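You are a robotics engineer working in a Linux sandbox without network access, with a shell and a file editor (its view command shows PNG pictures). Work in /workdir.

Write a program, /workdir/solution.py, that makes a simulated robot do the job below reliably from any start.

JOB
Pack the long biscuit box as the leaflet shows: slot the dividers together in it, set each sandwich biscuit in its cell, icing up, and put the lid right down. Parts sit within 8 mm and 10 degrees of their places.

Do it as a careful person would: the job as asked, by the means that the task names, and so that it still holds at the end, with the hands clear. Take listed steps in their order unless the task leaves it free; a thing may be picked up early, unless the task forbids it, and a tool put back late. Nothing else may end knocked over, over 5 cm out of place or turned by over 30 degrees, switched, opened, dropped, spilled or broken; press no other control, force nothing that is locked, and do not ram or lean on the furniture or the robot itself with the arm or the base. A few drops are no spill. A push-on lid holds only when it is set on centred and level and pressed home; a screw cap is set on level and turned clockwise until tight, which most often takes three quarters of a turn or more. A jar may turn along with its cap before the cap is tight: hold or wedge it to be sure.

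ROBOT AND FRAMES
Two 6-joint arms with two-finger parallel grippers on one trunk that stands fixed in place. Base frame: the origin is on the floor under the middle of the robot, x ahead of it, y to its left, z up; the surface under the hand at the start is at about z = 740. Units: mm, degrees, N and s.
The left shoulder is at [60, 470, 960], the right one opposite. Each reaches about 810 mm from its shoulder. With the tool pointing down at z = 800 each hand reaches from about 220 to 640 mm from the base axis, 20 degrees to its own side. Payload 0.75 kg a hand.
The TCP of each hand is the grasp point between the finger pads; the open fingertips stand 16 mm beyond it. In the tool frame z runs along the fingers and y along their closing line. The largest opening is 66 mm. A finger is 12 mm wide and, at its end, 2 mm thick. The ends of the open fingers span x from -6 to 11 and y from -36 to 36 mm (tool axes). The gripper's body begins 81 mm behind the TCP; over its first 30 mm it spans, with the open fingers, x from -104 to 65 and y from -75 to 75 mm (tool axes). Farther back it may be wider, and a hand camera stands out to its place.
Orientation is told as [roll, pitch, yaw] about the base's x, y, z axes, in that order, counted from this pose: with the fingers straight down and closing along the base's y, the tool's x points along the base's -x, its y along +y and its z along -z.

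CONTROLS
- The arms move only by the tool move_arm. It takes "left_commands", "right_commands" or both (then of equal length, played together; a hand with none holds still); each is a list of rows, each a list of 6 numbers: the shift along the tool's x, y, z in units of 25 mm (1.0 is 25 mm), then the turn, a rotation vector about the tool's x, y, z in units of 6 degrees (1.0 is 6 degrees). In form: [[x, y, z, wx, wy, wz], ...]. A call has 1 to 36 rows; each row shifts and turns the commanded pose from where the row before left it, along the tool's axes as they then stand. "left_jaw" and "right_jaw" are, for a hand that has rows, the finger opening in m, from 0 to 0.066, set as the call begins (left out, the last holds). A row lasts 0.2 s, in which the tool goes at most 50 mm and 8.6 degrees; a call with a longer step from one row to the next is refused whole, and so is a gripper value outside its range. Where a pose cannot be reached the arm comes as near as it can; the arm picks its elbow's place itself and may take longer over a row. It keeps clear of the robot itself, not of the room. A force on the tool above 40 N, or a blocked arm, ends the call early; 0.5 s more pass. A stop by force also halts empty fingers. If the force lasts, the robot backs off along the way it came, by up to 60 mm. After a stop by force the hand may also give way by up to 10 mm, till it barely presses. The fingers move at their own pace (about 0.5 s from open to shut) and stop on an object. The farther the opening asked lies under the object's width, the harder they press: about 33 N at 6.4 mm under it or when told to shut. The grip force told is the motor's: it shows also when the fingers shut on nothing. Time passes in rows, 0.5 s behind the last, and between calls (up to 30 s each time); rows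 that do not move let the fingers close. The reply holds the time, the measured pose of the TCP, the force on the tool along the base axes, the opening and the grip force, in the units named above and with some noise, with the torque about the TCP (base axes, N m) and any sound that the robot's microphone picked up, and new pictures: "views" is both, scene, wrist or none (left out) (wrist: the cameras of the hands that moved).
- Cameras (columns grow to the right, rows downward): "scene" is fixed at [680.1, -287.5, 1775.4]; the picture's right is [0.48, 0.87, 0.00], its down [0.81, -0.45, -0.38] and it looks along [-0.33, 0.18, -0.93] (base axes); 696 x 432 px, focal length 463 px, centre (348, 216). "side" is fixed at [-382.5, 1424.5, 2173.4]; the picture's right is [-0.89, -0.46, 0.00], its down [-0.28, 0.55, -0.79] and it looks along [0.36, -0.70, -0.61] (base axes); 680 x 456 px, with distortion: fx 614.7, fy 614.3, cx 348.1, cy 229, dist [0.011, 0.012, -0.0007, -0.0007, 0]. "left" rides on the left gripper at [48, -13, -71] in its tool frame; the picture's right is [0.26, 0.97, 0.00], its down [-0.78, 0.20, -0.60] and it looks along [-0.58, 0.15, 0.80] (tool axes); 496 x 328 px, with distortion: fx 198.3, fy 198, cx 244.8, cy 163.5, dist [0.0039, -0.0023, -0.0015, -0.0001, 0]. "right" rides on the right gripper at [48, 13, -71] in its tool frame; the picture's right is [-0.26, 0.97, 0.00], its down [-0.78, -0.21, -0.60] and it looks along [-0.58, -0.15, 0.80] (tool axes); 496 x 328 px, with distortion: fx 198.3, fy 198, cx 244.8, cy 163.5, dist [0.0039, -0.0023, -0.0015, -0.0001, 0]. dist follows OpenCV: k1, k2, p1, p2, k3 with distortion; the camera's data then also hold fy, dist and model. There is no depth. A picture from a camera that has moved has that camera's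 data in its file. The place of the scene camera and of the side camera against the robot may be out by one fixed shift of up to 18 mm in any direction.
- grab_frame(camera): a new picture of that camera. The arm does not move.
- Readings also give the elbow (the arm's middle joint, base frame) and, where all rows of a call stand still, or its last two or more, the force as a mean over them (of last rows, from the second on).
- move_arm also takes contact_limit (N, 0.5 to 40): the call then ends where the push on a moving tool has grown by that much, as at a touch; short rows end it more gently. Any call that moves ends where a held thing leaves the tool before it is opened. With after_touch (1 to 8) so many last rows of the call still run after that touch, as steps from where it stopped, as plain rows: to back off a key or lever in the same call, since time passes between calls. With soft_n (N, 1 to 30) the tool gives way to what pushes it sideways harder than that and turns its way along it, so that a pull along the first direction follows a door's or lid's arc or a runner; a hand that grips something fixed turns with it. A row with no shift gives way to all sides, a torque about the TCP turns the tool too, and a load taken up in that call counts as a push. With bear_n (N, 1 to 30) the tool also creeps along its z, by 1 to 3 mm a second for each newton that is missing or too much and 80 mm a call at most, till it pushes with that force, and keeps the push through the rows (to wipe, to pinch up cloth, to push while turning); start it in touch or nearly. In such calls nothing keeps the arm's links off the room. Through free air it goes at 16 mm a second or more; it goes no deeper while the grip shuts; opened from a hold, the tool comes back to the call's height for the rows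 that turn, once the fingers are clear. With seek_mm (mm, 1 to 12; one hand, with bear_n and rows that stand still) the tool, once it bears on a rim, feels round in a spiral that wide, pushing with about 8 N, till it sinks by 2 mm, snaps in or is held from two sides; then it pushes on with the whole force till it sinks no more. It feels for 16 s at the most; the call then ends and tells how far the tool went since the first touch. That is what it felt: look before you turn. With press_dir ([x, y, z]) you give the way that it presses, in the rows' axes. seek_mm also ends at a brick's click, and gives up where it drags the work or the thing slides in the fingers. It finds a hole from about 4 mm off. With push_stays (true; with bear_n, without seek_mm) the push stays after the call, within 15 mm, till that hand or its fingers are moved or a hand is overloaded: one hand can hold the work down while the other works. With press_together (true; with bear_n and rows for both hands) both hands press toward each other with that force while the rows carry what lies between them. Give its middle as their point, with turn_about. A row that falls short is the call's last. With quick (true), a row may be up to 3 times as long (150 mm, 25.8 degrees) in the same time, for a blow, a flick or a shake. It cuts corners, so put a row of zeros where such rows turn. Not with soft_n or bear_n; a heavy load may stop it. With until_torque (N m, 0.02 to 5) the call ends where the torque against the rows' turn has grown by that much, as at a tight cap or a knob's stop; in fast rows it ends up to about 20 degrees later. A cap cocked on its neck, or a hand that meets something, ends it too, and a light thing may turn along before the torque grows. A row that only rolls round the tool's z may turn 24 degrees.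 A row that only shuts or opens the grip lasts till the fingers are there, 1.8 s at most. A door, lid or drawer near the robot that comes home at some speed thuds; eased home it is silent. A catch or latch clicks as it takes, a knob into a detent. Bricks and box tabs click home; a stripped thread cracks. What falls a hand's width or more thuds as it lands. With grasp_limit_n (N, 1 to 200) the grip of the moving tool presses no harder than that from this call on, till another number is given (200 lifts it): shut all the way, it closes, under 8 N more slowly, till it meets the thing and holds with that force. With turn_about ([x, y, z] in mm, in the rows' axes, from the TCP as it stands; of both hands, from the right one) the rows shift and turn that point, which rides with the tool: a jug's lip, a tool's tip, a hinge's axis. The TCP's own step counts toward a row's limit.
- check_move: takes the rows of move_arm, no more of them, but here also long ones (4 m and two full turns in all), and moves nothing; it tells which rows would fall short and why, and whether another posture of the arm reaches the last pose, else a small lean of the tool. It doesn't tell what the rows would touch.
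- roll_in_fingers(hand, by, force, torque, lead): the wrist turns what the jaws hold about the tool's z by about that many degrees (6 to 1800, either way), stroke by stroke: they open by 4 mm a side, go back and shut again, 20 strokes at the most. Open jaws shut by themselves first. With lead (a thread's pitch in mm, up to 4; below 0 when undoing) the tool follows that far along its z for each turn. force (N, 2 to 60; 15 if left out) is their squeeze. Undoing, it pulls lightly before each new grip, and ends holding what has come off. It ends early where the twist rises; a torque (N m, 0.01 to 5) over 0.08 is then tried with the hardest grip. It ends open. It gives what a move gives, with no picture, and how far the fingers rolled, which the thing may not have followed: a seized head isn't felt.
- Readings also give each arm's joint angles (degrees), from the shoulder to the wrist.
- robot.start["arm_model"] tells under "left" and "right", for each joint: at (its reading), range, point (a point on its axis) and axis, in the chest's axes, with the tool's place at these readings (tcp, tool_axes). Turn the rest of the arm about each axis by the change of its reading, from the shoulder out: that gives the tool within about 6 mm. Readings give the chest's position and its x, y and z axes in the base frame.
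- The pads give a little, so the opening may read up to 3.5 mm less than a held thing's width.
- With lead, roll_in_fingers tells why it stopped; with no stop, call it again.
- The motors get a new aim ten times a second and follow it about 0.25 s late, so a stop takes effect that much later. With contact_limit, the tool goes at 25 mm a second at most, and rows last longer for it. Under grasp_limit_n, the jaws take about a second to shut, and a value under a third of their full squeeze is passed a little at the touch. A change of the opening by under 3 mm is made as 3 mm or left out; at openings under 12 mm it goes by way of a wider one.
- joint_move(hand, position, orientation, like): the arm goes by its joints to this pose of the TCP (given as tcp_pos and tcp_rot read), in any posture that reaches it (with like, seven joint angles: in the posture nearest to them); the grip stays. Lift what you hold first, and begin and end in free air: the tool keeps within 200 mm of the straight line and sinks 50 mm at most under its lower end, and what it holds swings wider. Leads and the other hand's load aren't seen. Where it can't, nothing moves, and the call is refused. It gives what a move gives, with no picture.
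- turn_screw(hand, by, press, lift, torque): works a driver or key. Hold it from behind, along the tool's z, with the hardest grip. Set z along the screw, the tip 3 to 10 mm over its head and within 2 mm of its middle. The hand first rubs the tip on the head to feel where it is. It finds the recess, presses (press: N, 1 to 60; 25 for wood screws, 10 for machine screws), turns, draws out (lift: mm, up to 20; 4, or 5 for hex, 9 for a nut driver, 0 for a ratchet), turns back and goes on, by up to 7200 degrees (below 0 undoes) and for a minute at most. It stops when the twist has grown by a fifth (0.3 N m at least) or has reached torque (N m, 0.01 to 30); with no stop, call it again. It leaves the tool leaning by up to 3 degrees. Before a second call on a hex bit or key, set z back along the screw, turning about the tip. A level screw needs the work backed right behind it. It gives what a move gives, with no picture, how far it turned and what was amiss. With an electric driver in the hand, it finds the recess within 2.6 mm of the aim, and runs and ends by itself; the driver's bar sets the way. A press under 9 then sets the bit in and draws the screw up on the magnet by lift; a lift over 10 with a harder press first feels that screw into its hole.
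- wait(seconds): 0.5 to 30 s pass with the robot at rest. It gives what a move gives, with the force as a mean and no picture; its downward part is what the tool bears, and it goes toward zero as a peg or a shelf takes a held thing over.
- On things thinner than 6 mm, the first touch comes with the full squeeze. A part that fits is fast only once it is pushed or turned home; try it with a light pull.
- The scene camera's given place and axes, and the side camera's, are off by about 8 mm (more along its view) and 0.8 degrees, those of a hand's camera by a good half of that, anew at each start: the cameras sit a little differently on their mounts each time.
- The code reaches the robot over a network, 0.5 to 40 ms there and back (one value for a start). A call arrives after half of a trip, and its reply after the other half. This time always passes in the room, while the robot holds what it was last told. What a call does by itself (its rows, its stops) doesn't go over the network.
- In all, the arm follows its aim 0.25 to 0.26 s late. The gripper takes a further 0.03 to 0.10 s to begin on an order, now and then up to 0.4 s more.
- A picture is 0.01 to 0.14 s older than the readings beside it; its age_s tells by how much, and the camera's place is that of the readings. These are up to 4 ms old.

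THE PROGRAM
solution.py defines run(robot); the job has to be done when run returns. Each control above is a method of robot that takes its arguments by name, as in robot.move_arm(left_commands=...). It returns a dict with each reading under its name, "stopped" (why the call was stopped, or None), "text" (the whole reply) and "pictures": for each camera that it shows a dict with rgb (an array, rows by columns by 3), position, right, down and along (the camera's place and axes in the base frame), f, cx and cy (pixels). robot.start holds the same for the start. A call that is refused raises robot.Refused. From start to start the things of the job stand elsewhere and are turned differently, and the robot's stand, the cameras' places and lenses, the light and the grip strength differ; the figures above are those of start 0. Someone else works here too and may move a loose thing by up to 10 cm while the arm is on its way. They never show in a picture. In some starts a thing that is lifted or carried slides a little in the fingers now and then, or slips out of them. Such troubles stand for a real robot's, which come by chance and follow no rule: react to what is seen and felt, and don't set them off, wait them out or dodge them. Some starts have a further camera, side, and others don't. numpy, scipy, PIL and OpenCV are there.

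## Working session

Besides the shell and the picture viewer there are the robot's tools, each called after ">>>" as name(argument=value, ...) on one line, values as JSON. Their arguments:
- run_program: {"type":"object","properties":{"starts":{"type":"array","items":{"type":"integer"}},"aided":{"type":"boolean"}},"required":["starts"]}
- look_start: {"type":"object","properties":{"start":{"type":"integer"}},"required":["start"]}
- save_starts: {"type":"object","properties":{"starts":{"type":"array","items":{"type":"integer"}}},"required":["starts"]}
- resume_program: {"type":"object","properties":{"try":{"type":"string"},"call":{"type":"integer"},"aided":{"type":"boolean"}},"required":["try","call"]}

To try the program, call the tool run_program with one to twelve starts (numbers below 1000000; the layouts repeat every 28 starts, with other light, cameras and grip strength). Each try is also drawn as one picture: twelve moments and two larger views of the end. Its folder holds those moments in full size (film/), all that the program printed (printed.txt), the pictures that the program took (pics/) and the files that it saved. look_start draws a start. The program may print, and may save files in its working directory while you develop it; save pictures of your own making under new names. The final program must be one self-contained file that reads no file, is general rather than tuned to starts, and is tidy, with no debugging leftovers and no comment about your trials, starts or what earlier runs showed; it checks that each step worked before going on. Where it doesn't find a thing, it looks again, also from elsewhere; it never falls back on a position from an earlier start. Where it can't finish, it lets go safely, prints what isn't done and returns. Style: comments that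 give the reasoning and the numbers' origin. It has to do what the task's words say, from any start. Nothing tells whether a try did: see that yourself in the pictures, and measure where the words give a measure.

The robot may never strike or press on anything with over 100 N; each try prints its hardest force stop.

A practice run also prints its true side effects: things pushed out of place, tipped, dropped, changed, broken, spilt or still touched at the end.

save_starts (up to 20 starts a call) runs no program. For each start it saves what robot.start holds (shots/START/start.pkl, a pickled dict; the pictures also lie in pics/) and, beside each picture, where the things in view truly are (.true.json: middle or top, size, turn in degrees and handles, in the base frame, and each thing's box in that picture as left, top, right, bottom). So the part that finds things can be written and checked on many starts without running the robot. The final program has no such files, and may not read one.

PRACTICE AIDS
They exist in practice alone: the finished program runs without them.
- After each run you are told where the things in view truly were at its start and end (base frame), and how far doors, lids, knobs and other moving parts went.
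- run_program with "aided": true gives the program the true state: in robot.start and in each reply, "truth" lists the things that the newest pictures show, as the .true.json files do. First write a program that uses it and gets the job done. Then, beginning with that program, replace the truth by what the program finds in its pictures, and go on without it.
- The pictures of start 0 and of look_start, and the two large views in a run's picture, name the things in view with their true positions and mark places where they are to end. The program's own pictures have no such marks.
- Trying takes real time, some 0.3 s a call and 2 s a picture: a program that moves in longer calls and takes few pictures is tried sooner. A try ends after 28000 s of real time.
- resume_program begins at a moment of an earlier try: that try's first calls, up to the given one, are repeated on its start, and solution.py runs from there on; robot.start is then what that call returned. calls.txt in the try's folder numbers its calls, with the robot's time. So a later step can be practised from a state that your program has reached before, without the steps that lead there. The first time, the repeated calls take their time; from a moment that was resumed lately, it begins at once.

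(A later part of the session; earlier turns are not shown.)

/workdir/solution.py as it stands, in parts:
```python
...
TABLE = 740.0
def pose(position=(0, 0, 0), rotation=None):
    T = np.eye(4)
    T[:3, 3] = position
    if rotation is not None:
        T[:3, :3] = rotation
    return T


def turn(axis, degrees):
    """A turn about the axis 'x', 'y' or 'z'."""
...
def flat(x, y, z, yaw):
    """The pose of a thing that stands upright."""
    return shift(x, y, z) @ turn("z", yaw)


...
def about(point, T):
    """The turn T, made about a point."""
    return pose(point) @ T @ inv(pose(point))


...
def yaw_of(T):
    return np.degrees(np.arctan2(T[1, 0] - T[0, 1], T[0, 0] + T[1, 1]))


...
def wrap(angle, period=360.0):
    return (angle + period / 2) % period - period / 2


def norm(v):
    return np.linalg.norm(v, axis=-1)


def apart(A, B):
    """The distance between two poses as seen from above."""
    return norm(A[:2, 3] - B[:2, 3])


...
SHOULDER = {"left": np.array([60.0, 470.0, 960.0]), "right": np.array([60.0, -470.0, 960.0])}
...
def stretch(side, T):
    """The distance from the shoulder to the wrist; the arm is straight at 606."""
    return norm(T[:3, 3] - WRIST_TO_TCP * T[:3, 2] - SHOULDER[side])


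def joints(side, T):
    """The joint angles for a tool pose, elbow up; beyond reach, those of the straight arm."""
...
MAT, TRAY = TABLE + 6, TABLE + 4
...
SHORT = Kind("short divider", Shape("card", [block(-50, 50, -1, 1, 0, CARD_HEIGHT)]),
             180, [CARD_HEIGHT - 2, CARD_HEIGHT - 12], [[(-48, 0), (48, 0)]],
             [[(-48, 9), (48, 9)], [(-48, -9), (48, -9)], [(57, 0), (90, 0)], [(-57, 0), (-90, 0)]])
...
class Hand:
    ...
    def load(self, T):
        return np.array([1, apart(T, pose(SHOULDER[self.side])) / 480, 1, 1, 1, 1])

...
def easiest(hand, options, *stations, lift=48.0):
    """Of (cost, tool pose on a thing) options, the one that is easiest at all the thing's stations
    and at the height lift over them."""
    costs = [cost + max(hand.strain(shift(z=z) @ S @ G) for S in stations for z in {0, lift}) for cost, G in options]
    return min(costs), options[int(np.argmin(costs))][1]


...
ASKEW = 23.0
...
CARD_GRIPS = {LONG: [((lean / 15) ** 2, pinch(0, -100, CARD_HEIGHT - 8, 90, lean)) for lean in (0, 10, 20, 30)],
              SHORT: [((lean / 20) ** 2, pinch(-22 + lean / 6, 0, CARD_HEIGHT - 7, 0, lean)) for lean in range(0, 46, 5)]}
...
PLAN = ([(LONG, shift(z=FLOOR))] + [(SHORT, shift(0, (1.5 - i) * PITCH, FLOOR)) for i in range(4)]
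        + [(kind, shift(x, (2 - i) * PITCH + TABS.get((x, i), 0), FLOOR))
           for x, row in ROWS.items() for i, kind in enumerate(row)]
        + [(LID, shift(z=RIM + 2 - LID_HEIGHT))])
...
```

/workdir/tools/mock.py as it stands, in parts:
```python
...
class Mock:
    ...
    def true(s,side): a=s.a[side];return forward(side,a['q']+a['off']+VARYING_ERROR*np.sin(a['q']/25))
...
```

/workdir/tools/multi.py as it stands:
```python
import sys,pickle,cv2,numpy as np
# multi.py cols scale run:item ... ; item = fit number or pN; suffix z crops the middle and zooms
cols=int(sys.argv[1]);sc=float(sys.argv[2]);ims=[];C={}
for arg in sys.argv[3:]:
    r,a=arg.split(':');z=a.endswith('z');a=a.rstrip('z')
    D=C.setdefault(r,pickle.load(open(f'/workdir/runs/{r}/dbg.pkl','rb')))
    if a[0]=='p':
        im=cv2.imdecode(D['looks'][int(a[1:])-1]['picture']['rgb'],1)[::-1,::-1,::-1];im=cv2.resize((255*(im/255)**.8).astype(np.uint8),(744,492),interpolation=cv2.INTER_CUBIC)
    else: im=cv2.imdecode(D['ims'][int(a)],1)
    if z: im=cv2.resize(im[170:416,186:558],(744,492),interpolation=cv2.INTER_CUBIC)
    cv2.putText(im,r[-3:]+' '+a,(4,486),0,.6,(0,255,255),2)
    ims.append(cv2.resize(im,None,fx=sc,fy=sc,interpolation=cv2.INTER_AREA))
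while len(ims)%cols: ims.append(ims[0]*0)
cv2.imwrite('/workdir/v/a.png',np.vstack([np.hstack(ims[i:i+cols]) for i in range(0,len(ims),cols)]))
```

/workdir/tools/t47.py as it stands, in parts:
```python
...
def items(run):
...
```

```bash
cd /workdir && python3 - <<'EOF'
exec(open('solution.py').read())
import pickle
np.set_printoptions(suppress=True,precision=1,linewidth=200)
for r in (129,130):
    D=pickle.load(open(f'runs/059_start{r}/dbg.pkl','rb'))
    for m in D['moves']:
        if m['held']=='short divider': print(r,m['by'],m['goal'][:3,3],'str',round(stretch('right',m['goal'])),joints('right',m['goal']),'err',(m['T']-m['goal'])[:3,3])
EOF
sed -n 95,125p runs/059_start129/log.txt | cut -c1-150
```

```text
129 carry [ 496.  -297.   820.5] str 373 [ 30.3  23.9 115.1 -61.5  23.7  92.3] err [2.3 1.3 3.1]
129 carry [396.4  62.9 820.3] str 541 [ 64.8  49.8  64.7 -34.1  43.5  62.8] err [-0.5 -2.9 -1.6]
129 carry [398.3  68.  821. ] str 549 [ 65.   51.5  61.1 -33.4  46.2  63.2] err [ 0.3 -2.1 -1. ]
129 carry [395.6  68.1 810. ] str 551 [ 65.4  52.9  60.4 -34.1  46.7  65.7] err [ 0.1 -0.9 -1.1]
129 carry [395.6  68.1 801. ] str 551 [ 65.4  53.8  60.5 -34.6  45.9  66.5] err [1.1 0.8 1.8]
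129 carry [396.7  68.8 821.3] str 552 [ 65.4  52.   60.  -33.5  47.6  65. ] err [0.1 0.3 1. ]
129 carry [395.6  68.1 821. ] str 551 [ 65.4  51.9  60.2 -33.4  47.8  64.8] err [1.  1.5 2.3]
129 carry [395.   68.7 809.9] str 552 [ 65.5  53.2  59.7 -33.8  47.4  65.8] err [-1.1 -0.4 -2.1]
129 carry [395.   68.7 800.9] str 552 [ 65.5  54.1  59.8 -34.3  46.6  66.6] err [-0.2  0.4  1.4]
129 carry [394.8  69.1 821.3] str 553 [ 65.5  52.1  59.6 -33.1  48.4  65.1] err [ 1.2 -0.3  3.1]
129 carry [395.   68.7 820.9] str 553 [ 65.5  52.2  59.5 -33.2  48.5  64.9] err [-0.5 -1.4 -2.6]
129 carry [396.6  67.8 809.8] str 550 [ 65.2  52.7  60.8 -33.8  46.1  64.9] err [-1.3  0.6  0.8]
129 carry [396.6  67.8 800.8] str 550 [ 65.2  53.6  60.8 -34.4  45.3  65.6] err [-1.1  1.3  1.5]
129 carry [395.6  69.1 821.3] str 550 [ 65.4  51.6  60.8 -33.5  46.8  64. ] err [1.3 1.3 3.3]
129 carry [396.6  67.8 820.8] str 551 [ 65.2  51.7  60.6 -33.2  47.1  63.9] err [-0.4  1.6  2.8]
129 carry [395.8  67.3 810.1] str 551 [ 65.3  52.8  60.4 -33.7  46.8  65.3] err [ 0.1 -0.1 -2.1]
129 carry [395.8  67.3 801.1] str 551 [ 65.3  53.7  60.5 -34.2  46.   66.1] err [-0.3 -0.4 -2.5]
129 carry [395.4  66.9 821.7] str 552 [ 65.4  51.8  60.1 -32.9  48.3  64. ] err [0.9 0.2 2.2]
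129 carry [395.8  67.3 821.1] str 551 [ 65.3  51.8  60.2 -33.   47.8  64.4] err [-0.3 -0.8 -4.3]
129 carry [395.8  64.5 809.8] str 546 [ 65.   51.8  62.5 -33.9  45.1  64.6] err [-1.2  3.1  4.8]
129 settle [395.8  64.5 809.8] str 546 [ 65.   51.8  62.5 -33.9  45.1  64.6] err [-1.   0.8  1. ]
129 settle [395.8  64.5 809.8] str 546 [ 65.   51.8  62.5 -33.9  45.1  64.6] err [-1.3 -0.7 -3.6]
129 settle [395.8  64.5 809.8] str 546 [ 65.   51.8  62.5 -33.9  45.1  64.6] err [ 0.3 -0.5  0.3]
129 carry [395.8  64.5 800.8] str 546 [ 65.   52.7  62.6 -34.5  44.3  65.4] err [ 0.2 -1.1 -0.8]
129 carry [394.3  73.7 798.8] str 592 [ 68.   66.2  35.9 -34.6  69.1  80.8] err [ 1.6 -3.6 -1.6]
129 carry [400.   70.2 821.8] str 590 [ 67.7  63.4  37.6 -35.7  69.6  79.4] err [-0.4  1.1  4.4]
129 carry [395.8  64.5 820.8] str 547 [ 65.   50.8  62.3 -33.2  46.1  63.7] err [-0.3  0.2  2.8]
129 carry [398.1  57.6 821. ] str 542 [ 64.4  49.6  64.5 -33.   44.9  63. ] err [-0.2  0.9  1.4]
129 carry [398.8  59.5 810. ] str 543 [ 64.5  51.1  63.9 -33.8  44.2  64.1] err [-0.2 -0.9 -1.3]
129 carry [398.8  59.5 801. ] str 543 [ 64.5  52.   63.9 -34.4  43.4  64.9] err [ 0.4 -0.5 -1.7]
129 carry [397.3  68.9 799. ] str 588 [ 67.5  64.6  39.  -34.7  67.5  80.9] err [ 2.8 -2.7 -1.6]
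129 carry [401.5  71.  791.1] str 592 [ 67.2  67.1  35.5 -34.5  68.2  80.2] err [ 0.1 -2.1 -2.4]
129 settle [401.5  71.  791.1] str 592 [ 67.2  67.1  35.5 -34.5  68.2  80.2] err [-0.5 -1.1 -1.8]
129 settle [401.5  71.  791.1] str 592 [ 67.2  67.1  35.5 -34.5  68.2  80.2] err [ 0.2 -0.8 -0.4]
129 carry [401.7  70.2 821.3] str 593 [ 67.2  64.3  35.3 -33.9  70.8  78.5] err [-0.3 -0.5  0.4]
129 carry [ 495.8 -297.7  821.3] str 376 [ 30.1  23.8 114.4 -57.3  24.4  87.9] err [4.4 1.7 4.1]
129 carry [ 495.5 -297.7  779.2] str 376 [ 30.1  30.1 114.5 -70.4  21.6 102.2] err [5.9 1.6 9. ]
130 carry [ 520.7 -311.9  820.6] str 388 [ 26.5  25.7 111.7 -58.5  22.2  85. ] err [1.  0.9 2.5]
130 carry [411.2  55.2 820.4] str 541 [ 63.   49.7  64.9 -33.4  42.5  60.8] err [ 0.4 -2.4 -2.4]
130 carry [414.8  58.2 819. ] str 547 [ 63.   51.2  62.1 -33.   44.3  61.2] err [ 0.3 -1.7 -1.4]
130 carry [414.9  57.3 808. ] str 547 [ 62.9  52.2  62.2 -33.3  43.5  61.8] err [0.9 1.  0.1]
130 carry [414.9  57.3 799. ] str 547 [ 62.9  53.1  62.3 -33.9  42.7  62.6] err [-0.6 -0.4 -1.1]
130 carry [413.6  65.9 797. ] str 591 [ 66.   65.9  36.8 -34.8  67.   78.9] err [-0.4 -0.1 -1.4]
130 carry [416.5  66.4 819.6] str 591 [ 65.9  64.1  36.5 -35.   68.4  76.9] err [-0.5  2.3  3.5]
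130 carry [414.9  57.3 819. ] str 547 [ 62.9  51.1  62.1 -32.6  44.5  60.8] err [-2.3  3.1  2.4]
130 carry [417.5  58.9 818.7] str 551 [ 62.8  52.   60.4 -32.3  45.6  60.8] err [-1.8  0.2 -1.7]
130 carry [417.7  58.5 807.8] str 550 [ 62.8  53.   60.7 -33.2  44.5  61.9] err [-1.1 -0.4 -0.8]
130 carry [417.7  58.5 798.8] str 550 [ 62.8  53.9  60.7 -33.7  43.7  62.7] err [-0.3  0.8  0.6]
130 carry [416.4  67.3 796.8] str 595 [ 65.9  67.8  33.1 -34.4  69.   78.2] err [ 2.  -0.2 -1.4]
130 carry [420.9  66.7 819.6] str 596 [ 65.6  66.4  31.8 -34.6  71.   76.1] err [0.6 1.9 2. ]
130 carry [417.7  58.5 818.8] str 551 [ 62.8  52.   60.5 -32.5  45.6  61. ] err [-1.2  1.8  3.4]
130 carry [421.   59.6 818.8] str 555 [ 62.7  52.8  58.7 -32.3  46.8  61.1] err [-1.3 -0.4 -1.4]
130 carry [421.1  59.4 807.7] str 555 [ 62.6  54.   58.6 -32.6  46.   61.8] err [-0.1 -0.1 -0.9]
130 carry [421.1  59.4 798.7] str 555 [ 62.6  54.9  58.7 -33.1  45.2  62.5] err [ 0.3 -0.1 -1. ]
130 carry [421.4  59.3 819.4] str 556 [ 62.6  53.   58.1 -31.8  47.5  60.8] err [1.4 2.9 3.4]
130 carry [421.1  59.4 818.7] str 555 [ 62.6  52.9  58.4 -32.   47.   60.9] err [1.1 0.8 2.1]
130 carry [420.8  59.  807.7] str 554 [ 62.7  53.9  58.8 -32.6  46.   61.8] err [ 0.7 -0.3 -2.5]
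130 carry [420.8  59.  798.7] str 554 [ 62.7  54.8  58.9 -33.1  45.2  62.6] err [0.3 0.4 0.2]
130 carry [421.1  59.5 819.4] str 555 [ 62.6  52.8  58.6 -31.9  46.9  60.9] err [-1.2  1.   1.6]
130 carry [420.8  59.  818.7] str 555 [ 62.7  52.8  58.6 -32.   47.   60.9] err [-0.1 -0.2  0. ]
130 carry [420.8  58.6 807.6] str 554 [ 62.6  53.8  59.1 -32.8  45.8  62. ] err [-0.1  0.6  0.9]
130 carry [420.8  58.6 798.6] str 554 [ 62.6  54.7  59.1 -33.3  45.   62.7] err [1.1 0.9 1.3]
130 carry [421.9  59.5 819.4] str 554 [ 62.6  52.8  58.8 -32.4  46.6  61.3] err [0.4 0.8 2.8]
130 carry [420.8  58.6 818.6] str 554 [ 62.6  52.7  58.9 -32.2  46.8  61. ] err [0.8 0.1 2.3]
130 carry [420.9  58.7 807.5] str 554 [ 62.6  53.8  59.  -32.8  45.8  61.9] err [ 0.1 -0.3 -1.5]
130 carry [420.9  58.7 798.5] str 554 [ 62.6  54.7  59.1 -33.3  45.   62.6] err [-0.  -2.2 -1.1]
130 carry [420.9  56.5 819.6] str 554 [ 62.6  52.6  58.8 -32.   47.6  60.6] err [0.1 0.5 0.6]
130 carry [ 520.9 -311.5  819.2] str 391 [ 26.4  26.  110.9 -54.7  22.7  81.2] err [-0.3  1.9  2.7]
130 carry [ 520.6 -311.6  777.2] str 390 [ 26.4  32.1 111.  -68.9  19.7  96.5] err [ 5.8  2.3 11.4]
      mv r by [ 2.53 -0.76 -0.09] err [-1.05  1.04  0.2 ] str 526 sag [-0.09 -1.09 -0.76  0.08  0.12 -0.11]
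      mv r by [ 1.05 -1.04 -0.2 ] err [-1.13  1.2  -1.11] str 526 sag [-0.11 -1.14 -0.75  0.01  0.14  0.01]
      mv r by [ 1.13 -1.2   1.11] err [-2.53 -3.97 -4.09] str 526 sag [-0.09 -1.18 -0.93  0.03  0.1  -0.05]
      mv r by [2.53 3.97 4.09] err [2.16 1.25 0.4 ] str 526 sag [-0.06 -1.25 -0.76  0.01  0.09 -0.01]
      mv r by [-2.16 -1.25 -0.4 ] err [-0.12 -1.4  -0.  ] str 526 sag [-0.03 -1.24 -0.79  0.01  0.03 -0.02]
      mv r by [  0.12   1.4  -16.  ] err [ 0.37 -0.71  0.51] str 525 sag [-0.03 -1.24 -0.79  0.01  0.03 -0.02]
shut right 0.9 26.9 () [422.8 -90.6 757.6] yaw 88.64 tilt 0.06 0.26
      mv r by [-15.16 -19.88   0.  ] err [1.92 3.77 1.93] str 501 sag [-0.03 -1.24 -0.79  0.01  0.03 -0.02]
      mv r by [ 0.    0.   28.63] err [1.39 1.71 0.73] str 505 sag [-0.03 -1.24 -0.79  0.01  0.03 -0.02]
      mv r by [-53.43  94.76 118.09] err [ 1.06 -0.74 -0.57] str 546 sag [ 0.03 -1.29 -0.73 -0.04 -0.03 -0.03]
look 17 right t=121.9 open 65.6 sq 0.0 [360.9 -8.5 906.7] yaw 14.80 tilt 0.21 -10.20
   fit 28 locate box m447 s0.82 pic 17 
      -> box [417.2 -6.2 739.9] yaw -0.48 tilt 0.00 0.00 off [ 0.29 -0.17  0.15 -0.47 -0.51  2.64]
      mv r by [ 144.56 -290.1  -111.77] err [1.75 2.29 3.96] str 372 sag [ 0.03 -1.17 -0.64 -0.3   0.01  0.24]
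look 18 right t=126.3 open 65.6 sq 0.0 [506.1 -296.1 799.0] yaw -7.05 tilt 0.03 -35.40
   fit 29 locate short divider m78 s0.96 pic 18 
      -> short divider [518.6 -301.0 746.0] yaw -8.02 tilt 0.00 0.00 off [ 0.29 -0.21  0.17 -0.69 -0.67  2.81]
      mv r by [  0.37  -4.43 -20.  ] err [0.72 2.37 2.25] str 373 sag [ 0.01 -1.08 -0.66 -0.13  0.15  0.07]
      mv r by [-0.72 -2.37 -2.25] err [ 0.44 -0.51  0.73] str 373 sag [-0.01 -1.08 -0.65 -0.03  0.05 -0.07]
      mv r by [ -0.44   0.51 -16.73] err [0.54 0.36 1.2 ] str 373 sag [-0.01 -1.08 -0.65 -0.03  0.05 -0.07]
shut right 0.9 26.9 (200.0,) [506.7 -298.4 763.9] yaw -8.12 tilt 0.40 -35.21
      mv r by [ 0.    0.   41.35] err [2.43 1.39 3.21] str 373 sag [-0.01 -1.08 -0.65 -0.03  0.05 -0.07]
      mv r by [-102.84  364.07   -3.42] err [-0.43 -3.01 -1.64] str 541 sag [-0.01 -1.   -0.92  0.15  0.11 -0.28]
look 19 right t=142.8 open 0.9 sq 27.2 [406.5 63.0 803.6] yaw 22.64 tilt -0.80 -35.03
   fit 30 <genexpr> short divider m16 s0.89 pic 19 [ 0.04  0.    0.72  0.01 -0.27 -0.05]
   fit 31 <genexpr> short divider m17 s0.94 pic 19 [-0.08 -0.05  0.77 -0.08 -0.71 -0.07]
   fit 32 locate box m193 s0.68 pic 19 
   fit 33 locate box m193 s0.68 pic 19 
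   fit 34 locate box m193 s0.68 pic 19 
      -> box [417.3 -1.6 739.9] yaw -2.19 tilt 0.00 0.00 off [ 0.28 -0.28  0.13  0.36 -0.76  3.28]
   IN BOX short divider [-4.5 71.7 46.0] yaw 23.73 tilt 0.81 0.24
```

```bash
cd /workdir && python3 tools/multi.py 2 0.8 059_start130:p21 059_start130:p22 059_start129:p24 059_start129:p25
```

```text
(no output)
```

View /workdir/v/a.png

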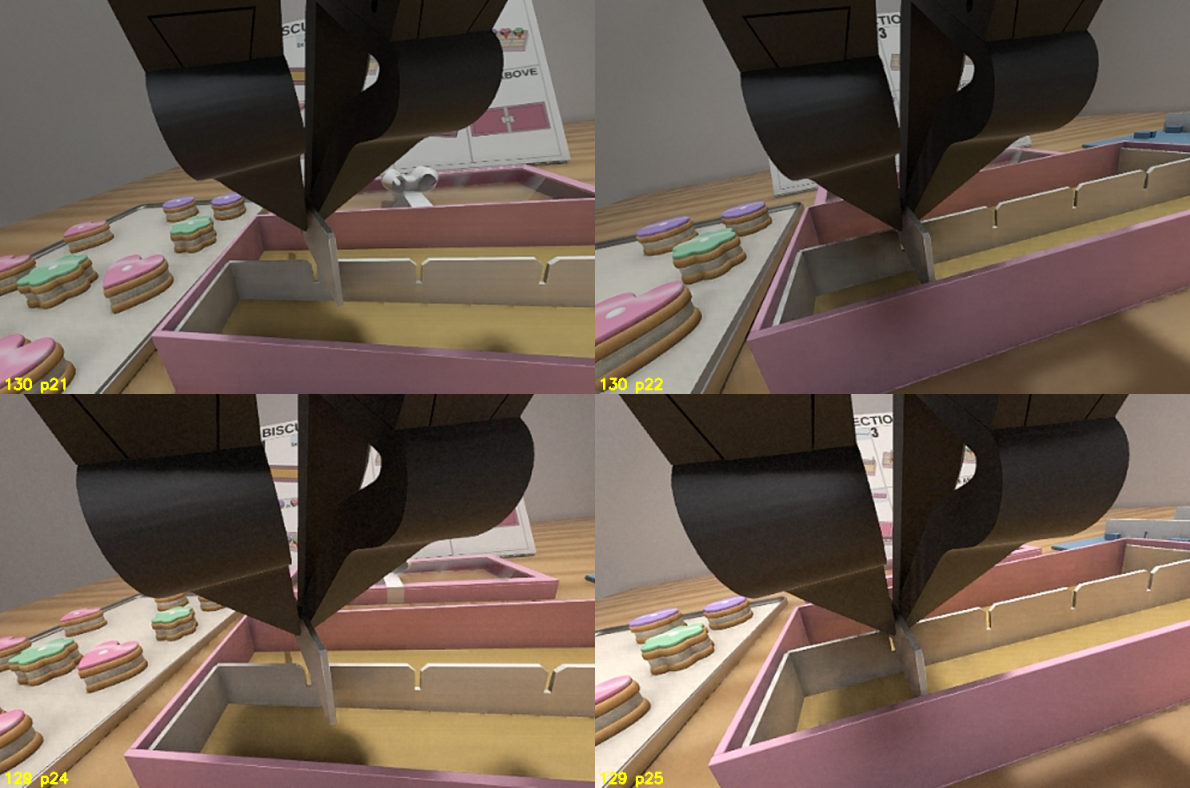

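```bash
cd /workdir && cat src/30_vision.py; ls shots | tr '\n' ' '
```

```text
# ---------------------------------------------------------------------------------------------
# Seeing: a thing is located by laying its model's outline on the colour edges in a picture.
# ---------------------------------------------------------------------------------------------


def ramp(value, low, high):
    return np.clip((value - low) / (high - low), 0, 1)


def colour_share(rgb, colour):
    """How surely (0 to 1) each pixel has this colour.

    Log ratios of the channels don't change with shade. In (log R/G, log B/G) the materials lie
    at: pink card (0.45, 0.08), wood (0.3, -0.45), gold floor (0.27, -0.65), white card (0, -0.05),
    mat (-0.28, 0.16), green icing (-0.3, -0.2), lilac icing (0.15, 0.33), rose icing (0.42, 0.15).
    """
    lit = rgb.max(axis=-1)
    if colour == "dark":
        return 1 - ramp(np.log(lit + 4), np.log(35), np.log(130))
    red = np.log((rgb[..., 0] + 4) / (rgb[..., 1] + 4))
    blue = np.log((rgb[..., 2] + 4) / (rgb[..., 1] + 4))
    if colour in ("pink", "rose"):
        # In glare the red channel clips first; the blue one still tells how much red there was.
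        red = np.where(rgb[..., 0] > 248, np.maximum(red, 3.5 * blue), red)
    if colour == "pink":
        return ramp(red + blue, -0.05, 0.4) * ramp(red - blue, -0.05, 0.1)
    if colour == "rose":
        return ramp(red + 1.5 * blue, -0.05, 0.45) * ramp(red - blue, -0.05, 0.1)
    if colour == "lilac":
        return ramp(blue + 0.6 * red, 0.02, 0.3) * ramp(red - blue, 0.28, 0.1)
    if colour == "green":
        return ramp(-red - 0.25 * blue, -0.03, 0.25) * ramp(blue, 0.08, -0.02)
    if colour == "wood":
        return ramp(blue, -0.12, -0.28) * ramp(red, 0.0, 0.1)
    # White card; its shaded faces pick up some colour from the gold floor or from the mat.
    return (ramp(red - blue, 0.7, 0.3) * ramp(red - blue, -0.35, -0.05) * ramp(red + blue, 0.35, 0.1)
            * ramp(lit, 20, 50))


class View:
    """One picture, its lens, and the pose T of the camera."""

    def __init__(self, picture):
        self.rgb = np.asarray(picture["rgb"], np.float32)
        self.smooth = cv2.GaussianBlur(self.rgb, (0, 0), 0.6)
        self.size = np.array(self.rgb.shape[1::-1])
        self.f = np.array([picture["f"], picture.get("fy", picture["f"])], float)
        self.centre = np.array([picture["cx"], picture["cy"]], float) - 0.5
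        self.dist = np.array(picture.get("dist", np.zeros(5)), float)
        axes = np.array([picture["right"], picture["down"], picture["along"]], float).T
        self.T = pose(picture["position"], Rotation.from_matrix(axes).as_matrix())
        self.hidden = np.zeros(self.rgb.shape[:2], np.float32)
        self.shares = {}

    def bend(self, xy):
        k1, k2, p1, p2, k3 = self.dist
        x, y = xy[..., 0], xy[..., 1]
        r2 = np.minimum(x * x + y * y, 4.0)
        radial = r2 * (k1 + r2 * (k2 + r2 * k3))
        return np.stack([x * radial + 2 * p1 * x * y + p2 * (r2 + 2 * x * x),
                         y * radial + 2 * p2 * x * y + p1 * (r2 + 2 * y * y)], axis=-1)

    def project(self, points):
        """Pixels of points given in the camera's frame; those behind it land far outside."""
        xy = np.clip(points[..., :2] / np.maximum(points[..., 2:], 1.0), -30, 30)
        pixels = (xy + self.bend(xy)) * self.f + self.centre
        return np.where(points[..., 2:] > 1.0, pixels, -9999.0)

    def rays(self, pixels):
        xy = (np.asarray(pixels, float) - self.centre) / self.f
        xy = xy - self.bend(xy)
        return np.concatenate([xy, np.ones_like(xy[..., :1])], axis=-1)

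    def pixels(self, points):
        return self.project(apply(inv(self.T), points))

    def on_level(self, pixels, z):
        """Where the rays through these pixels meet the level z."""
        rays = self.rays(pixels) @ self.T[:3, :3].T
        return self.T[:3, 3] + rays * (z - self.T[2, 3]) / np.minimum(rays[..., 2:], -1e-3)

    def share(self, colour):
        if colour not in self.shares:
            self.shares[colour] = colour_share(self.smooth, colour).astype(np.float32)
        return self.shares[colour]

    def shows(self, pixels, margin=2):
        inside = ((pixels > margin) & (pixels < self.size - 1 - margin)).all(axis=-1)
        return inside & (sample(self.hidden, pixels) < 0.01)


def sample(image, pixels):
    """Bilinear samples of an image at any array of pixels."""
    spots = np.asarray(pixels, np.float32).reshape(-1, 2)
    grid = np.zeros((len(spots) // 1024 + 1, 1024, 2), np.float32)
    grid.reshape(-1, 2)[:len(spots)] = spots
    values = cv2.remap(image, grid, None, cv2.INTER_LINEAR, borderMode=cv2.BORDER_REPLICATE)
    values = values.reshape((-1,) + image.shape[2:])[:len(spots)]
    return values.reshape(np.shape(pixels)[:-1] + image.shape[2:])


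def block(x0, x1, y0, y1, z0, z1):
    return np.array(list(itertools.product((x0, x1), (y0, y1), (z0, z1))), float)


class Shape:
    """A union of convex solids of one colour, with points and tangents along its sharp edges.
    Its trimmings are further solids, which only block the view."""

    def __init__(self, colour, solids, trimmings=(), spacing=3.0):
        self.colour = colour
        self.corners = np.vstack(solids)
        self.planes = [np.unique(ConvexHull(corners).equations.round(5), axis=0) for corners in (*solids, *trimmings)]
        points, tangents = [], []
        for corners in solids:
            hull = ConvexHull(corners)
            for face, others in enumerate(hull.neighbors):
                for k, other in enumerate(others):
                    if face < other and hull.equations[face, :3] @ hull.equations[other, :3] < 0.99:
                        a, b = corners[np.delete(hull.simplices[face], k)]
                        count = max(1, int(norm(b - a) / spacing))
                        points += [a + (b - a) * (i + 0.5) / count for i in range(count)]
                        tangents += [(b - a) / norm(b - a)] * count
        self.points, self.tangents = np.array(points), np.array(tangents)

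    def crest(self):
        """The same shape, with only its top edges to be matched."""
        shape, top = copy.copy(self), self.points[:, 2] > self.corners[:, 2].max() - 0.1
        shape.points, shape.tangents = self.points[top], self.tangents[top]
        return shape

    def depth(self, T, rays):
        """The depth at which each of a camera's rays hits the shape posed at T before it."""
        eye, rays = inv(T)[:3, 3], rays @ T[:3, :3]
        nearest = np.full(len(rays), np.inf)
        for planes in self.planes:
            rate = planes[:, :3] @ rays.T
            rate[np.abs(rate) < 1e-9] = 1e-9
            reach = -(planes[:, :3] @ eye + planes[:, 3])[:, None] / rate
            enters = np.where(rate < 0, reach, -np.inf).max(axis=0)
            leaves = np.where(rate > 0, reach, np.inf).min(axis=0)
            nearest = np.where((enters < leaves) & (enters > 0), np.minimum(enters, nearest), nearest)
        return nearest

    def outline(self, view, T, others=()):
        """Edge points where the shape stands out against another colour in this view.

        T and the poses in others, a list of (shape, pose), are in the camera's frame. Each
        tangent is signed so that normals() points away from the shape.
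        """
        keep = view.shows(view.project(apply(T, self.points)))
        points, tangents = self.points[keep], self.tangents[keep]
        pixels, out = normals(view, T, points, tangents)
        depth = apply(T, points)[:, 2]
        beside = [view.rays(pixels + side * 0.3 * out) for side in (1, -1)]
        own = [self.depth(T, rays) for rays in beside]
        sign = np.where(own[0] > own[1], 1.0, -1.0)
        keep = (np.minimum(*own) > depth - 4) & (np.minimum(*own) < depth + 4) & (np.maximum(*own) > depth + 4)
        points, tangents = points[keep], (tangents * sign[:, None])[keep]
        return self.in_the_clear(view, T, points, tangents, [(self, T), *others])

    def in_the_clear(self, view, T, points, tangents, others, backed=False):
        """Drops the points that something covers and, unless they are backed by another colour,
        those that lie before the shape's own."""
        pixels, out = normals(view, T, points, tangents)
        depth = apply(T, points)[:, 2]
        keep = view.shows(pixels)
        outside, inside = view.rays(pixels + 2.0 * out), view.rays(pixels - 1.0 * out)
        behind, alike = np.full(len(points), np.inf), np.zeros(len(points), bool)
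        for shape, U in others:
            hit = shape.depth(U, outside)
            if U is not T:
                keep &= np.minimum(hit, shape.depth(U, inside)) > depth - 3
            alike = np.where(hit < behind, {shape.colour, self.colour} in ({self.colour}, {"pink", "rose"}), alike)
            behind = np.minimum(hit, behind)
        keep &= backed | ~alike
        return points[keep], tangents[keep]


def normals(view, T, points, tangents):
    pixels = view.project(apply(T, points))
    along = view.project(apply(T, points + 0.2 * tangents)) - pixels
    along /= np.maximum(norm(along), 1e-9)[:, None]
    return pixels, np.stack([along[:, 1], -along[:, 0]], axis=-1)


def find_edges(view, colour, pixels, out, reach):
    """How far along each normal the colour ends (pixels), and how clearly (0 to 1)."""
    t = np.arange(-reach - 3, reach + 3.01, 0.5)
    along = out[:, ::-1] * (-1, 1)
    spots = (pixels[:, None, None] + t[:, None, None] * out[:, None, None]
             + np.array([-1.0, 0.0, 1.0])[:, None] * along[:, None, None])
    share = sample(view.share(colour), spots).mean(axis=2)
    free = view.shows(spots[:, :, 1], 0)
    drop = (share[:, 3:-9] - share[:, 9:-3]) * free[:, 3:-9] * free[:, 9:-3]
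    best = (drop * (1 - 0.4 * (t[6:-6] / reach) ** 2)).argmax(axis=1)
    rows = np.arange(len(pixels))
    clear = drop[rows, best]
    # The colour share leans toward the brighter side of an edge; the steepest change of the
    # raw colour nearby doesn't.
    rgb = sample(view.rgb, spots).mean(axis=2)
    near = rgb[rows[:, None], best[:, None] + np.arange(1, 12)]
    change = near[:, 2:4].mean(axis=1) - near[:, 7:9].mean(axis=1)
    slope = ((near[:, :-2] - near[:, 2:]) * change[:, None]).sum(axis=2)
    peak = slope[:, 1:-1].argmax(axis=1) + 1
    a, b, c = (slope[rows, peak + k] for k in (-1, 0, 1))
    fine = np.clip(0.5 * (a - c) / np.minimum(a - 2 * b + c, -1e-6), -0.7, 0.7)
    return t[best + 6] + 0.5 * (peak - 4 + fine), clear


class Fit:
    """The outcome of fit_outline."""

    def __init__(self, x, information, matched, expected):
        self.x, self.information = x, information
        self.matched, self.share = matched, matched / max(expected, 1)


def fit_outline(view, place, sigma, others=lambda x: [], reaches=(12, 6, 3, 2), start=None):
    """Finds the parameters x that lay the outlines of place(x) on the picture's edges.

    place(x) lists (shape, pose in the camera's frame), and others(x) what else may be in the
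    way; x is expected within sigma of zero.
    The search narrows through reaches (pixels), and stray edges are weighted out.
    """
    sigma = np.asarray(sigma, float)
    x = np.zeros(len(sigma)) if start is None else np.array(start, float)
    information, matched, expected = np.zeros((len(x), len(x))), 0, 0
    for reach in reaches:
        placed = place(x)
        found, expected = [], 0
        for i, (shape, T) in enumerate(placed):
            points, tangents = shape.outline(view, T, others(x) + placed[:i] + placed[i + 1:])
            pixels, out = normals(view, T, points, tangents)
            offset, clear = find_edges(view, shape.colour, pixels, out, reach)
            good = clear > 0.25
            found.append((points[good], out[good], (pixels + offset[:, None] * out)[good], clear[good]))
            expected += len(points)
        trust = np.concatenate([f[3] for f in found])
        if len(trust) < 6:
            return Fit(x, information * 0, 0, expected)

        def misses(v):
            return np.concatenate([((view.project(apply(T, points)) - edge) * out).sum(axis=1)
                                   for (_, T), (points, out, edge, _) in zip(place(v), found)])

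        for scale in (reach / 2, reach / 4, reach / 6):
            miss = misses(x)
            J = np.stack([(misses(x + 0.01 * e) - miss) / 0.01 for e in np.eye(len(x))], axis=1)
            # Neighbouring points share their errors, so each counts as if it were 1 px uncertain.
            weight = trust / (1 + (miss / max(scale, 0.5)) ** 2) ** 2
            information = J.T @ (J * weight[:, None])
            x = x - np.linalg.solve(information + np.diag(sigma ** -2.0),
                                    J.T @ (weight * miss) + x / sigma ** 2)
        matched = int((np.abs(misses(x)) < 1.0).sum())
    return Fit(x, information, matched, expected)


class Contour(Shape):
    """A shape whose outline is given point by point, each with a point inside the shape."""

    def __init__(self, colour, solid, points, tangents, insides, dome=0.0):
        super().__init__(colour, [solid], spacing=100.0)
        self.points, self.tangents, self.insides, self.dome = points, tangents, insides, dome

    def outline(self, view, T, others=()):
        pixels, out = normals(view, T, self.points, self.tangents)
        sign = np.sign(((pixels - view.project(apply(T, self.insides))) * out).sum(axis=1))[:, None]
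        # On the near side, the icing's edge lies before the biscuit's own baked flank.
        backed = np.isfinite(self.depth(T, view.rays(pixels + 6 * sign * out)))
        # Seen from the side, a domed top shows its near edge lower and its far edge higher.
        eye = inv(T)[:3, 3] - self.points.mean(axis=0)
        points = self.points + np.outer((self.insides - self.points) @ eye / norm(eye), (0, 0, self.dome))
        return self.in_the_clear(view, T, points, self.tangents * sign, others, backed)

0 1 10 11 12 13 14 15 16 17 18 19 2 20 21 22 23 24 25 26 27 3 4 5 6 7 8 9 
```

```bash
cd /workdir && ls shots/0 shots/0/pics | head -20; python3 - <<'EOF'
exec(open('solution.py').read())
import json,glob
np.set_printoptions(suppress=True,precision=1,linewidth=200)
class H(Hand):
    def __init__(s,side): s.side=side
hand=H('right')
for L in range(28):
    th={}
    for f in glob.glob(f'shots/{L}/**/*.true.json',recursive=True):
        j=json.load(open(f));j=j['things'] if isinstance(j,dict) and 'things' in j else j
        for t in j: th[(t['name'],tuple(np.round(t['middle'])))]=t
    if L==0: print(list(th.values())[0])
    b=next(t for k,t in th.items() if 'box' in k[0]);tk=[k for k in b if 'turn' in k][0]
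    B=flat(*b['middle'][:2],TABLE,wrap(b[tk]+90,180))
    cards=[flat(*t['middle'][:2],MAT,wrap(t[tk],180)) for k,t in th.items() if 'short' in k[0]]
    seat=PLAN[1][1];way=(SHOULDER['right']-B[:3,3])*(1,1,0);way/=norm(way);out=[]
    for far,ang in ((0,0),(25,0),(42,0),(10,4),(17,7),(25,10),(28,12)):
        Bn=pose(far*way)@B@about((0,-100,0),turn('z',ang));goal=Bn@seat
        c,G=min((easiest(hand,CARD_GRIPS[SHORT],T,goal,goal@turn('z',ASKEW)) for T in cards),key=lambda p:p[0])
        out.append(f"{c:4.1f}/{stretch('right',goal@G):.0f}/{joints('right',goal@G)[1]:.0f}/{np.degrees(np.arccos(-G[2,2])):.0f}({apart(B,Bn):.0f})")
    print(L,B[:2,3],round(yaw_of(B)),' '.join(out))
EOF
```

```text
shots/0:
pics
start.pkl

shots/0/pics:
000_left.json
000_left.png
000_left.true.json
000_right.json
000_right.png
000_right.true.json
000_scene.json
000_scene.png
000_scene.true.json
000_side.json
000_side.png
000_side.true.jsonTraceback (most recent call last):
  File "<stdin>", line 11, in <module>
KeyError: 'middle'
```

```bash
cd /workdir && head -c 700 shots/0/pics/000_scene.true.json
```

```text
{"time_s": 0.0, "things": [{"name": "long biscuit box", "centre": [369.0, -132.0, 757.0], "size": [263.0, 107.0, 35.0], "yaw": -98.0, "tilt": 0, "foot_top_z": [740.0, 775.0], "box": [278, 210, 402, 295]}, {"name": "long divider", "centre": [331.0, -439.0, 759.0], "size": [256.0, 100.0, 26.0], "yaw": -90.0, "tilt": 0, "foot_top_z": [746.0, 772.0], "box": [154, 254, 264, 353]}, {"name": "short divider", "centre": [460.0, -364.0, 759.0], "size": [100.0, 2.0, 26.0], "yaw": 0.0, "tilt": 0, "foot_top_z": [746.0, 772.0], "box": [256, 315, 278, 358]}, {"name": "short divider", "centre": [461.0, -414.0, 759.0], "size": [100.0, 2.0, 26.0], "yaw": 0.0, "tilt": 0, "foot_top_z": [746.0, 772.0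], "box": [2
```

```bash
cd /workdir && cat > tools/t52.py <<'EOF'
exec(open('solution.py').read())
import json,glob
np.set_printoptions(suppress=True,precision=1,linewidth=200)
class H(Hand):
    def __init__(s,side): s.side=side
hand=H('right')
for L in range(28):
    th={}
    for f in glob.glob(f'shots/{L}/**/*.true.json',recursive=True):
        for t in json.load(open(f))['things']: th[(t['name'],tuple(np.round(t['centre'])))]=t
    b=next(t for k,t in th.items() if 'box' in k[0])
    B=flat(*b['centre'][:2],TABLE,wrap(b['yaw']+90,180))
    cards=[flat(*t['centre'][:2],MAT,wrap(t['yaw'],180)) for k,t in th.items() if 'short' in k[0]]
    seat=PLAN[1][1];way=(SHOULDER['right']-B[:3,3])*(1,1,0);way/=norm(way);out=[]
    for far,ang in ((0,0),(25,0),(42,0),(10,4),(17,7),(25,10),(28,12)):
        Bn=pose(far*way)@B@about((0,-100,0),turn('z',ang));goal=Bn@seat
        c,G=min((easiest(hand,CARD_GRIPS[SHORT],T,goal,goal@turn('z',ASKEW)) for T in cards),key=lambda p:p[0])
        out.append(f"{c:4.1f}/{stretch('right',goal@G):.0f}/{joints('right',goal@G)[1]:.0f}/{np.degrees(np.arccos(-G[2,2])):.0f}({apart(B,Bn):.0f})")
    print(L,B[:2,3],round(yaw_of(B)),' '.join(out))
EOF
python3 tools/t52.py
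```

```text
0 [ 369. -132.] -8  0.1/515/45/0(0)  0.1/490/41/0(25)  0.1/473/38/0(42)  0.0/498/42/0(15)  0.0/485/40/0(26)  0.0/471/38/0(39)  0.0/464/37/0(45)
1 [410. -16.] 19  1.2/553/54/20(0)  0.5/553/53/10(25)  0.2/549/52/5(42)  0.6/556/54/10(16)  0.3/540/51/10(28)  0.1/538/50/5(41)  0.0/544/51/0(48)
2 [365. -78.] -16  0.7/559/55/5(0)  0.1/539/50/0(25)  0.1/522/47/0(42)  0.2/549/52/0(14)  0.1/537/50/0(25)  0.1/525/47/0(36)  0.1/519/46/0(42)
3 [ 392. -104.] 1  0.0/542/51/0(0)  0.0/517/46/0(25)  0.0/500/43/0(42)  0.0/523/47/0(16)  0.0/509/44/0(27)  0.0/494/42/0(40)  0.0/487/41/0(46)
4 [445. -66.] -6  3.0/570/59/25(0)  1.2/560/56/15(25)  0.5/552/53/10(42)  1.4/556/55/20(15)  0.7/550/53/15(27)  0.3/544/51/10(39)  0.1/546/52/5(45)
5 [ 469. -163.] -2  0.1/538/50/5(0)  0.0/525/47/0(25)  0.0/508/44/0(42)  0.0/530/48/0(16)  0.0/516/46/0(28)  0.0/500/43/0(41)  0.0/492/41/0(47)
6 [ 365. -124.] -11  0.1/522/47/0(0)  0.1/497/42/0(25)  0.1/480/40/0(42)  0.1/505/44/0(15)  0.0/493/42/0(26)  0.0/479/39/0(38)  0.0/473/38/0(44)
7 [ 379. -155.] 8  0.0/485/40/0(0)  0.0/460/37/0(25)  0.0/443/34/0(42)  0.0/465/37/0(16)  0.0/450/35/0(28)  0.0/435/33/0(41)  0.0/426/32/0(47)
8 [372. -60.] 5  0.3/544/51/10(0)  0.0/539/50/0(25)  0.0/522/47/0(42)  0.0/545/51/0(16)  0.0/531/49/0(27)  0.0/517/46/0(40)  0.0/509/44/0(46)
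9 [ 473. -119.] -9  1.4/564/56/15(0)  0.4/548/52/10(25)  0.1/541/50/5(42)  0.5/553/53/10(16)  0.2/549/52/5(27)  0.0/545/51/0(39)  0.0/538/50/0(46)
10 [ 375. -110.] -15  0.1/542/51/0(0)  0.1/517/46/0(25)  0.1/500/43/0(42)  0.1/526/48/0(15)  0.1/515/45/0(25)  0.1/502/43/0(37)  0.0/495/42/0(43)
11 [ 492. -148.] 3  0.3/544/51/10(0)  0.0/546/52/0(25)  0.0/529/48/0(42)  0.1/536/50/5(16)  0.0/535/49/0(28)  0.0/519/46/0(41)  0.0/511/45/0(48)
12 [ 381. -140.] 5  0.0/501/43/0(0)  0.0/477/39/0(25)  0.0/460/37/0(42)  0.0/482/40/0(16)  0.0/468/38/0(28)  0.0/453/35/0(40)  0.0/445/34/0(47)
13 [ 371. -177.] 10  0.0/460/36/0(0)  0.0/435/33/0(25)  0.0/419/31/0(42)  0.0/440/34/0(16)  0.0/425/32/0(28)  0.0/409/29/0(41)  0.0/401/28/0(48)
14 [374.   8.] 6  4.0/580/62/25(0)  1.9/563/57/20(25)  0.9/554/54/15(42)  2.0/566/58/20(16)  1.1/560/55/15(27)  0.5/554/54/10(39)  0.3/546/52/10(45)
15 [ 359. -172.] 7  0.0/460/37/0(0)  0.0/436/33/0(25)  0.0/419/31/0(42)  0.0/441/34/0(16)  0.0/426/32/0(28)  0.0/411/30/0(41)  0.0/403/29/0(47)
16 [ 429. -136.] -4  0.0/545/51/0(0)  0.0/520/46/0(25)  0.0/503/43/0(42)  0.0/526/47/0(16)  0.0/512/45/0(27)  0.0/497/42/0(40)  0.0/489/41/0(46)
17 [430.   6.] -3  inf/658/77/0(0)  6.1/585/66/35(25)  3.9/579/62/25(42)  6.2/586/66/35(15)  4.1/575/62/30(26)  2.5/565/58/25(39)  1.9/565/57/20(45)
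18 [438. -24.] -1  5.3/585/65/30(0)  2.8/568/59/25(25)  1.6/559/56/20(42)  2.9/570/59/25(16)  1.8/563/57/20(27)  0.9/556/55/15(39)  0.7/547/53/15(45)
19 [ 332. -125.] 0  0.0/493/42/0(0)  0.0/468/38/0(25)  0.0/451/35/0(42)  0.0/475/39/0(15)  0.0/462/37/0(27)  0.0/448/35/0(39)  0.0/440/34/0(45)
20 [ 391. -104.] 8  0.0/533/49/0(0)  0.0/508/44/0(25)  0.0/492/41/0(42)  0.0/514/45/0(16)  0.0/499/43/0(28)  0.0/484/40/0(41)  0.0/476/39/0(47)
21 [440. -85.] 1  0.9/554/54/15(0)  0.2/550/52/5(25)  0.0/544/51/0(42)  0.3/543/51/10(16)  0.1/540/50/5(27)  0.0/537/50/0(40)  0.0/529/48/0(46)
22 [360. -50.] -2  0.8/558/55/10(0)  0.1/549/52/0(25)  0.1/532/49/0(42)  0.2/547/52/5(15)  0.0/543/51/0(26)  0.0/530/48/0(38)  0.0/522/47/0(44)
23 [ 426. -170.] -10  0.0/524/47/0(0)  0.0/499/43/0(25)  0.0/482/40/0(42)  0.0/506/44/0(16)  0.0/492/41/0(27)  0.0/478/39/0(39)  0.0/470/38/0(46)
24 [428. -60.] 11  0.7/550/53/15(0)  0.2/549/52/5(25)  0.0/545/51/0(42)  0.3/540/51/10(16)  0.1/538/50/5(28)  0.0/536/49/0(41)  0.0/528/48/0(47)
25 [ 357. -115.] -4  0.0/518/46/0(0)  0.0/493/42/0(25)  0.1/477/39/0(42)  0.0/501/43/0(15)  0.0/488/41/0(26)  0.0/474/39/0(39)  0.0/467/37/0(45)
26 [ 411. -118.] -19  0.5/555/54/5(0)  0.1/536/49/0(25)  0.1/519/46/0(42)  0.1/545/51/0(15)  0.1/533/49/0(25)  0.1/520/46/0(37)  0.0/514/45/0(43)
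27 [ 361. -107.] -3  0.0/526/47/0(0)  0.0/501/43/0(25)  0.0/484/40/0(42)  0.0/509/44/0(15)  0.0/496/42/0(27)  0.0/481/40/0(39)  0.0/474/39/0(45)
```

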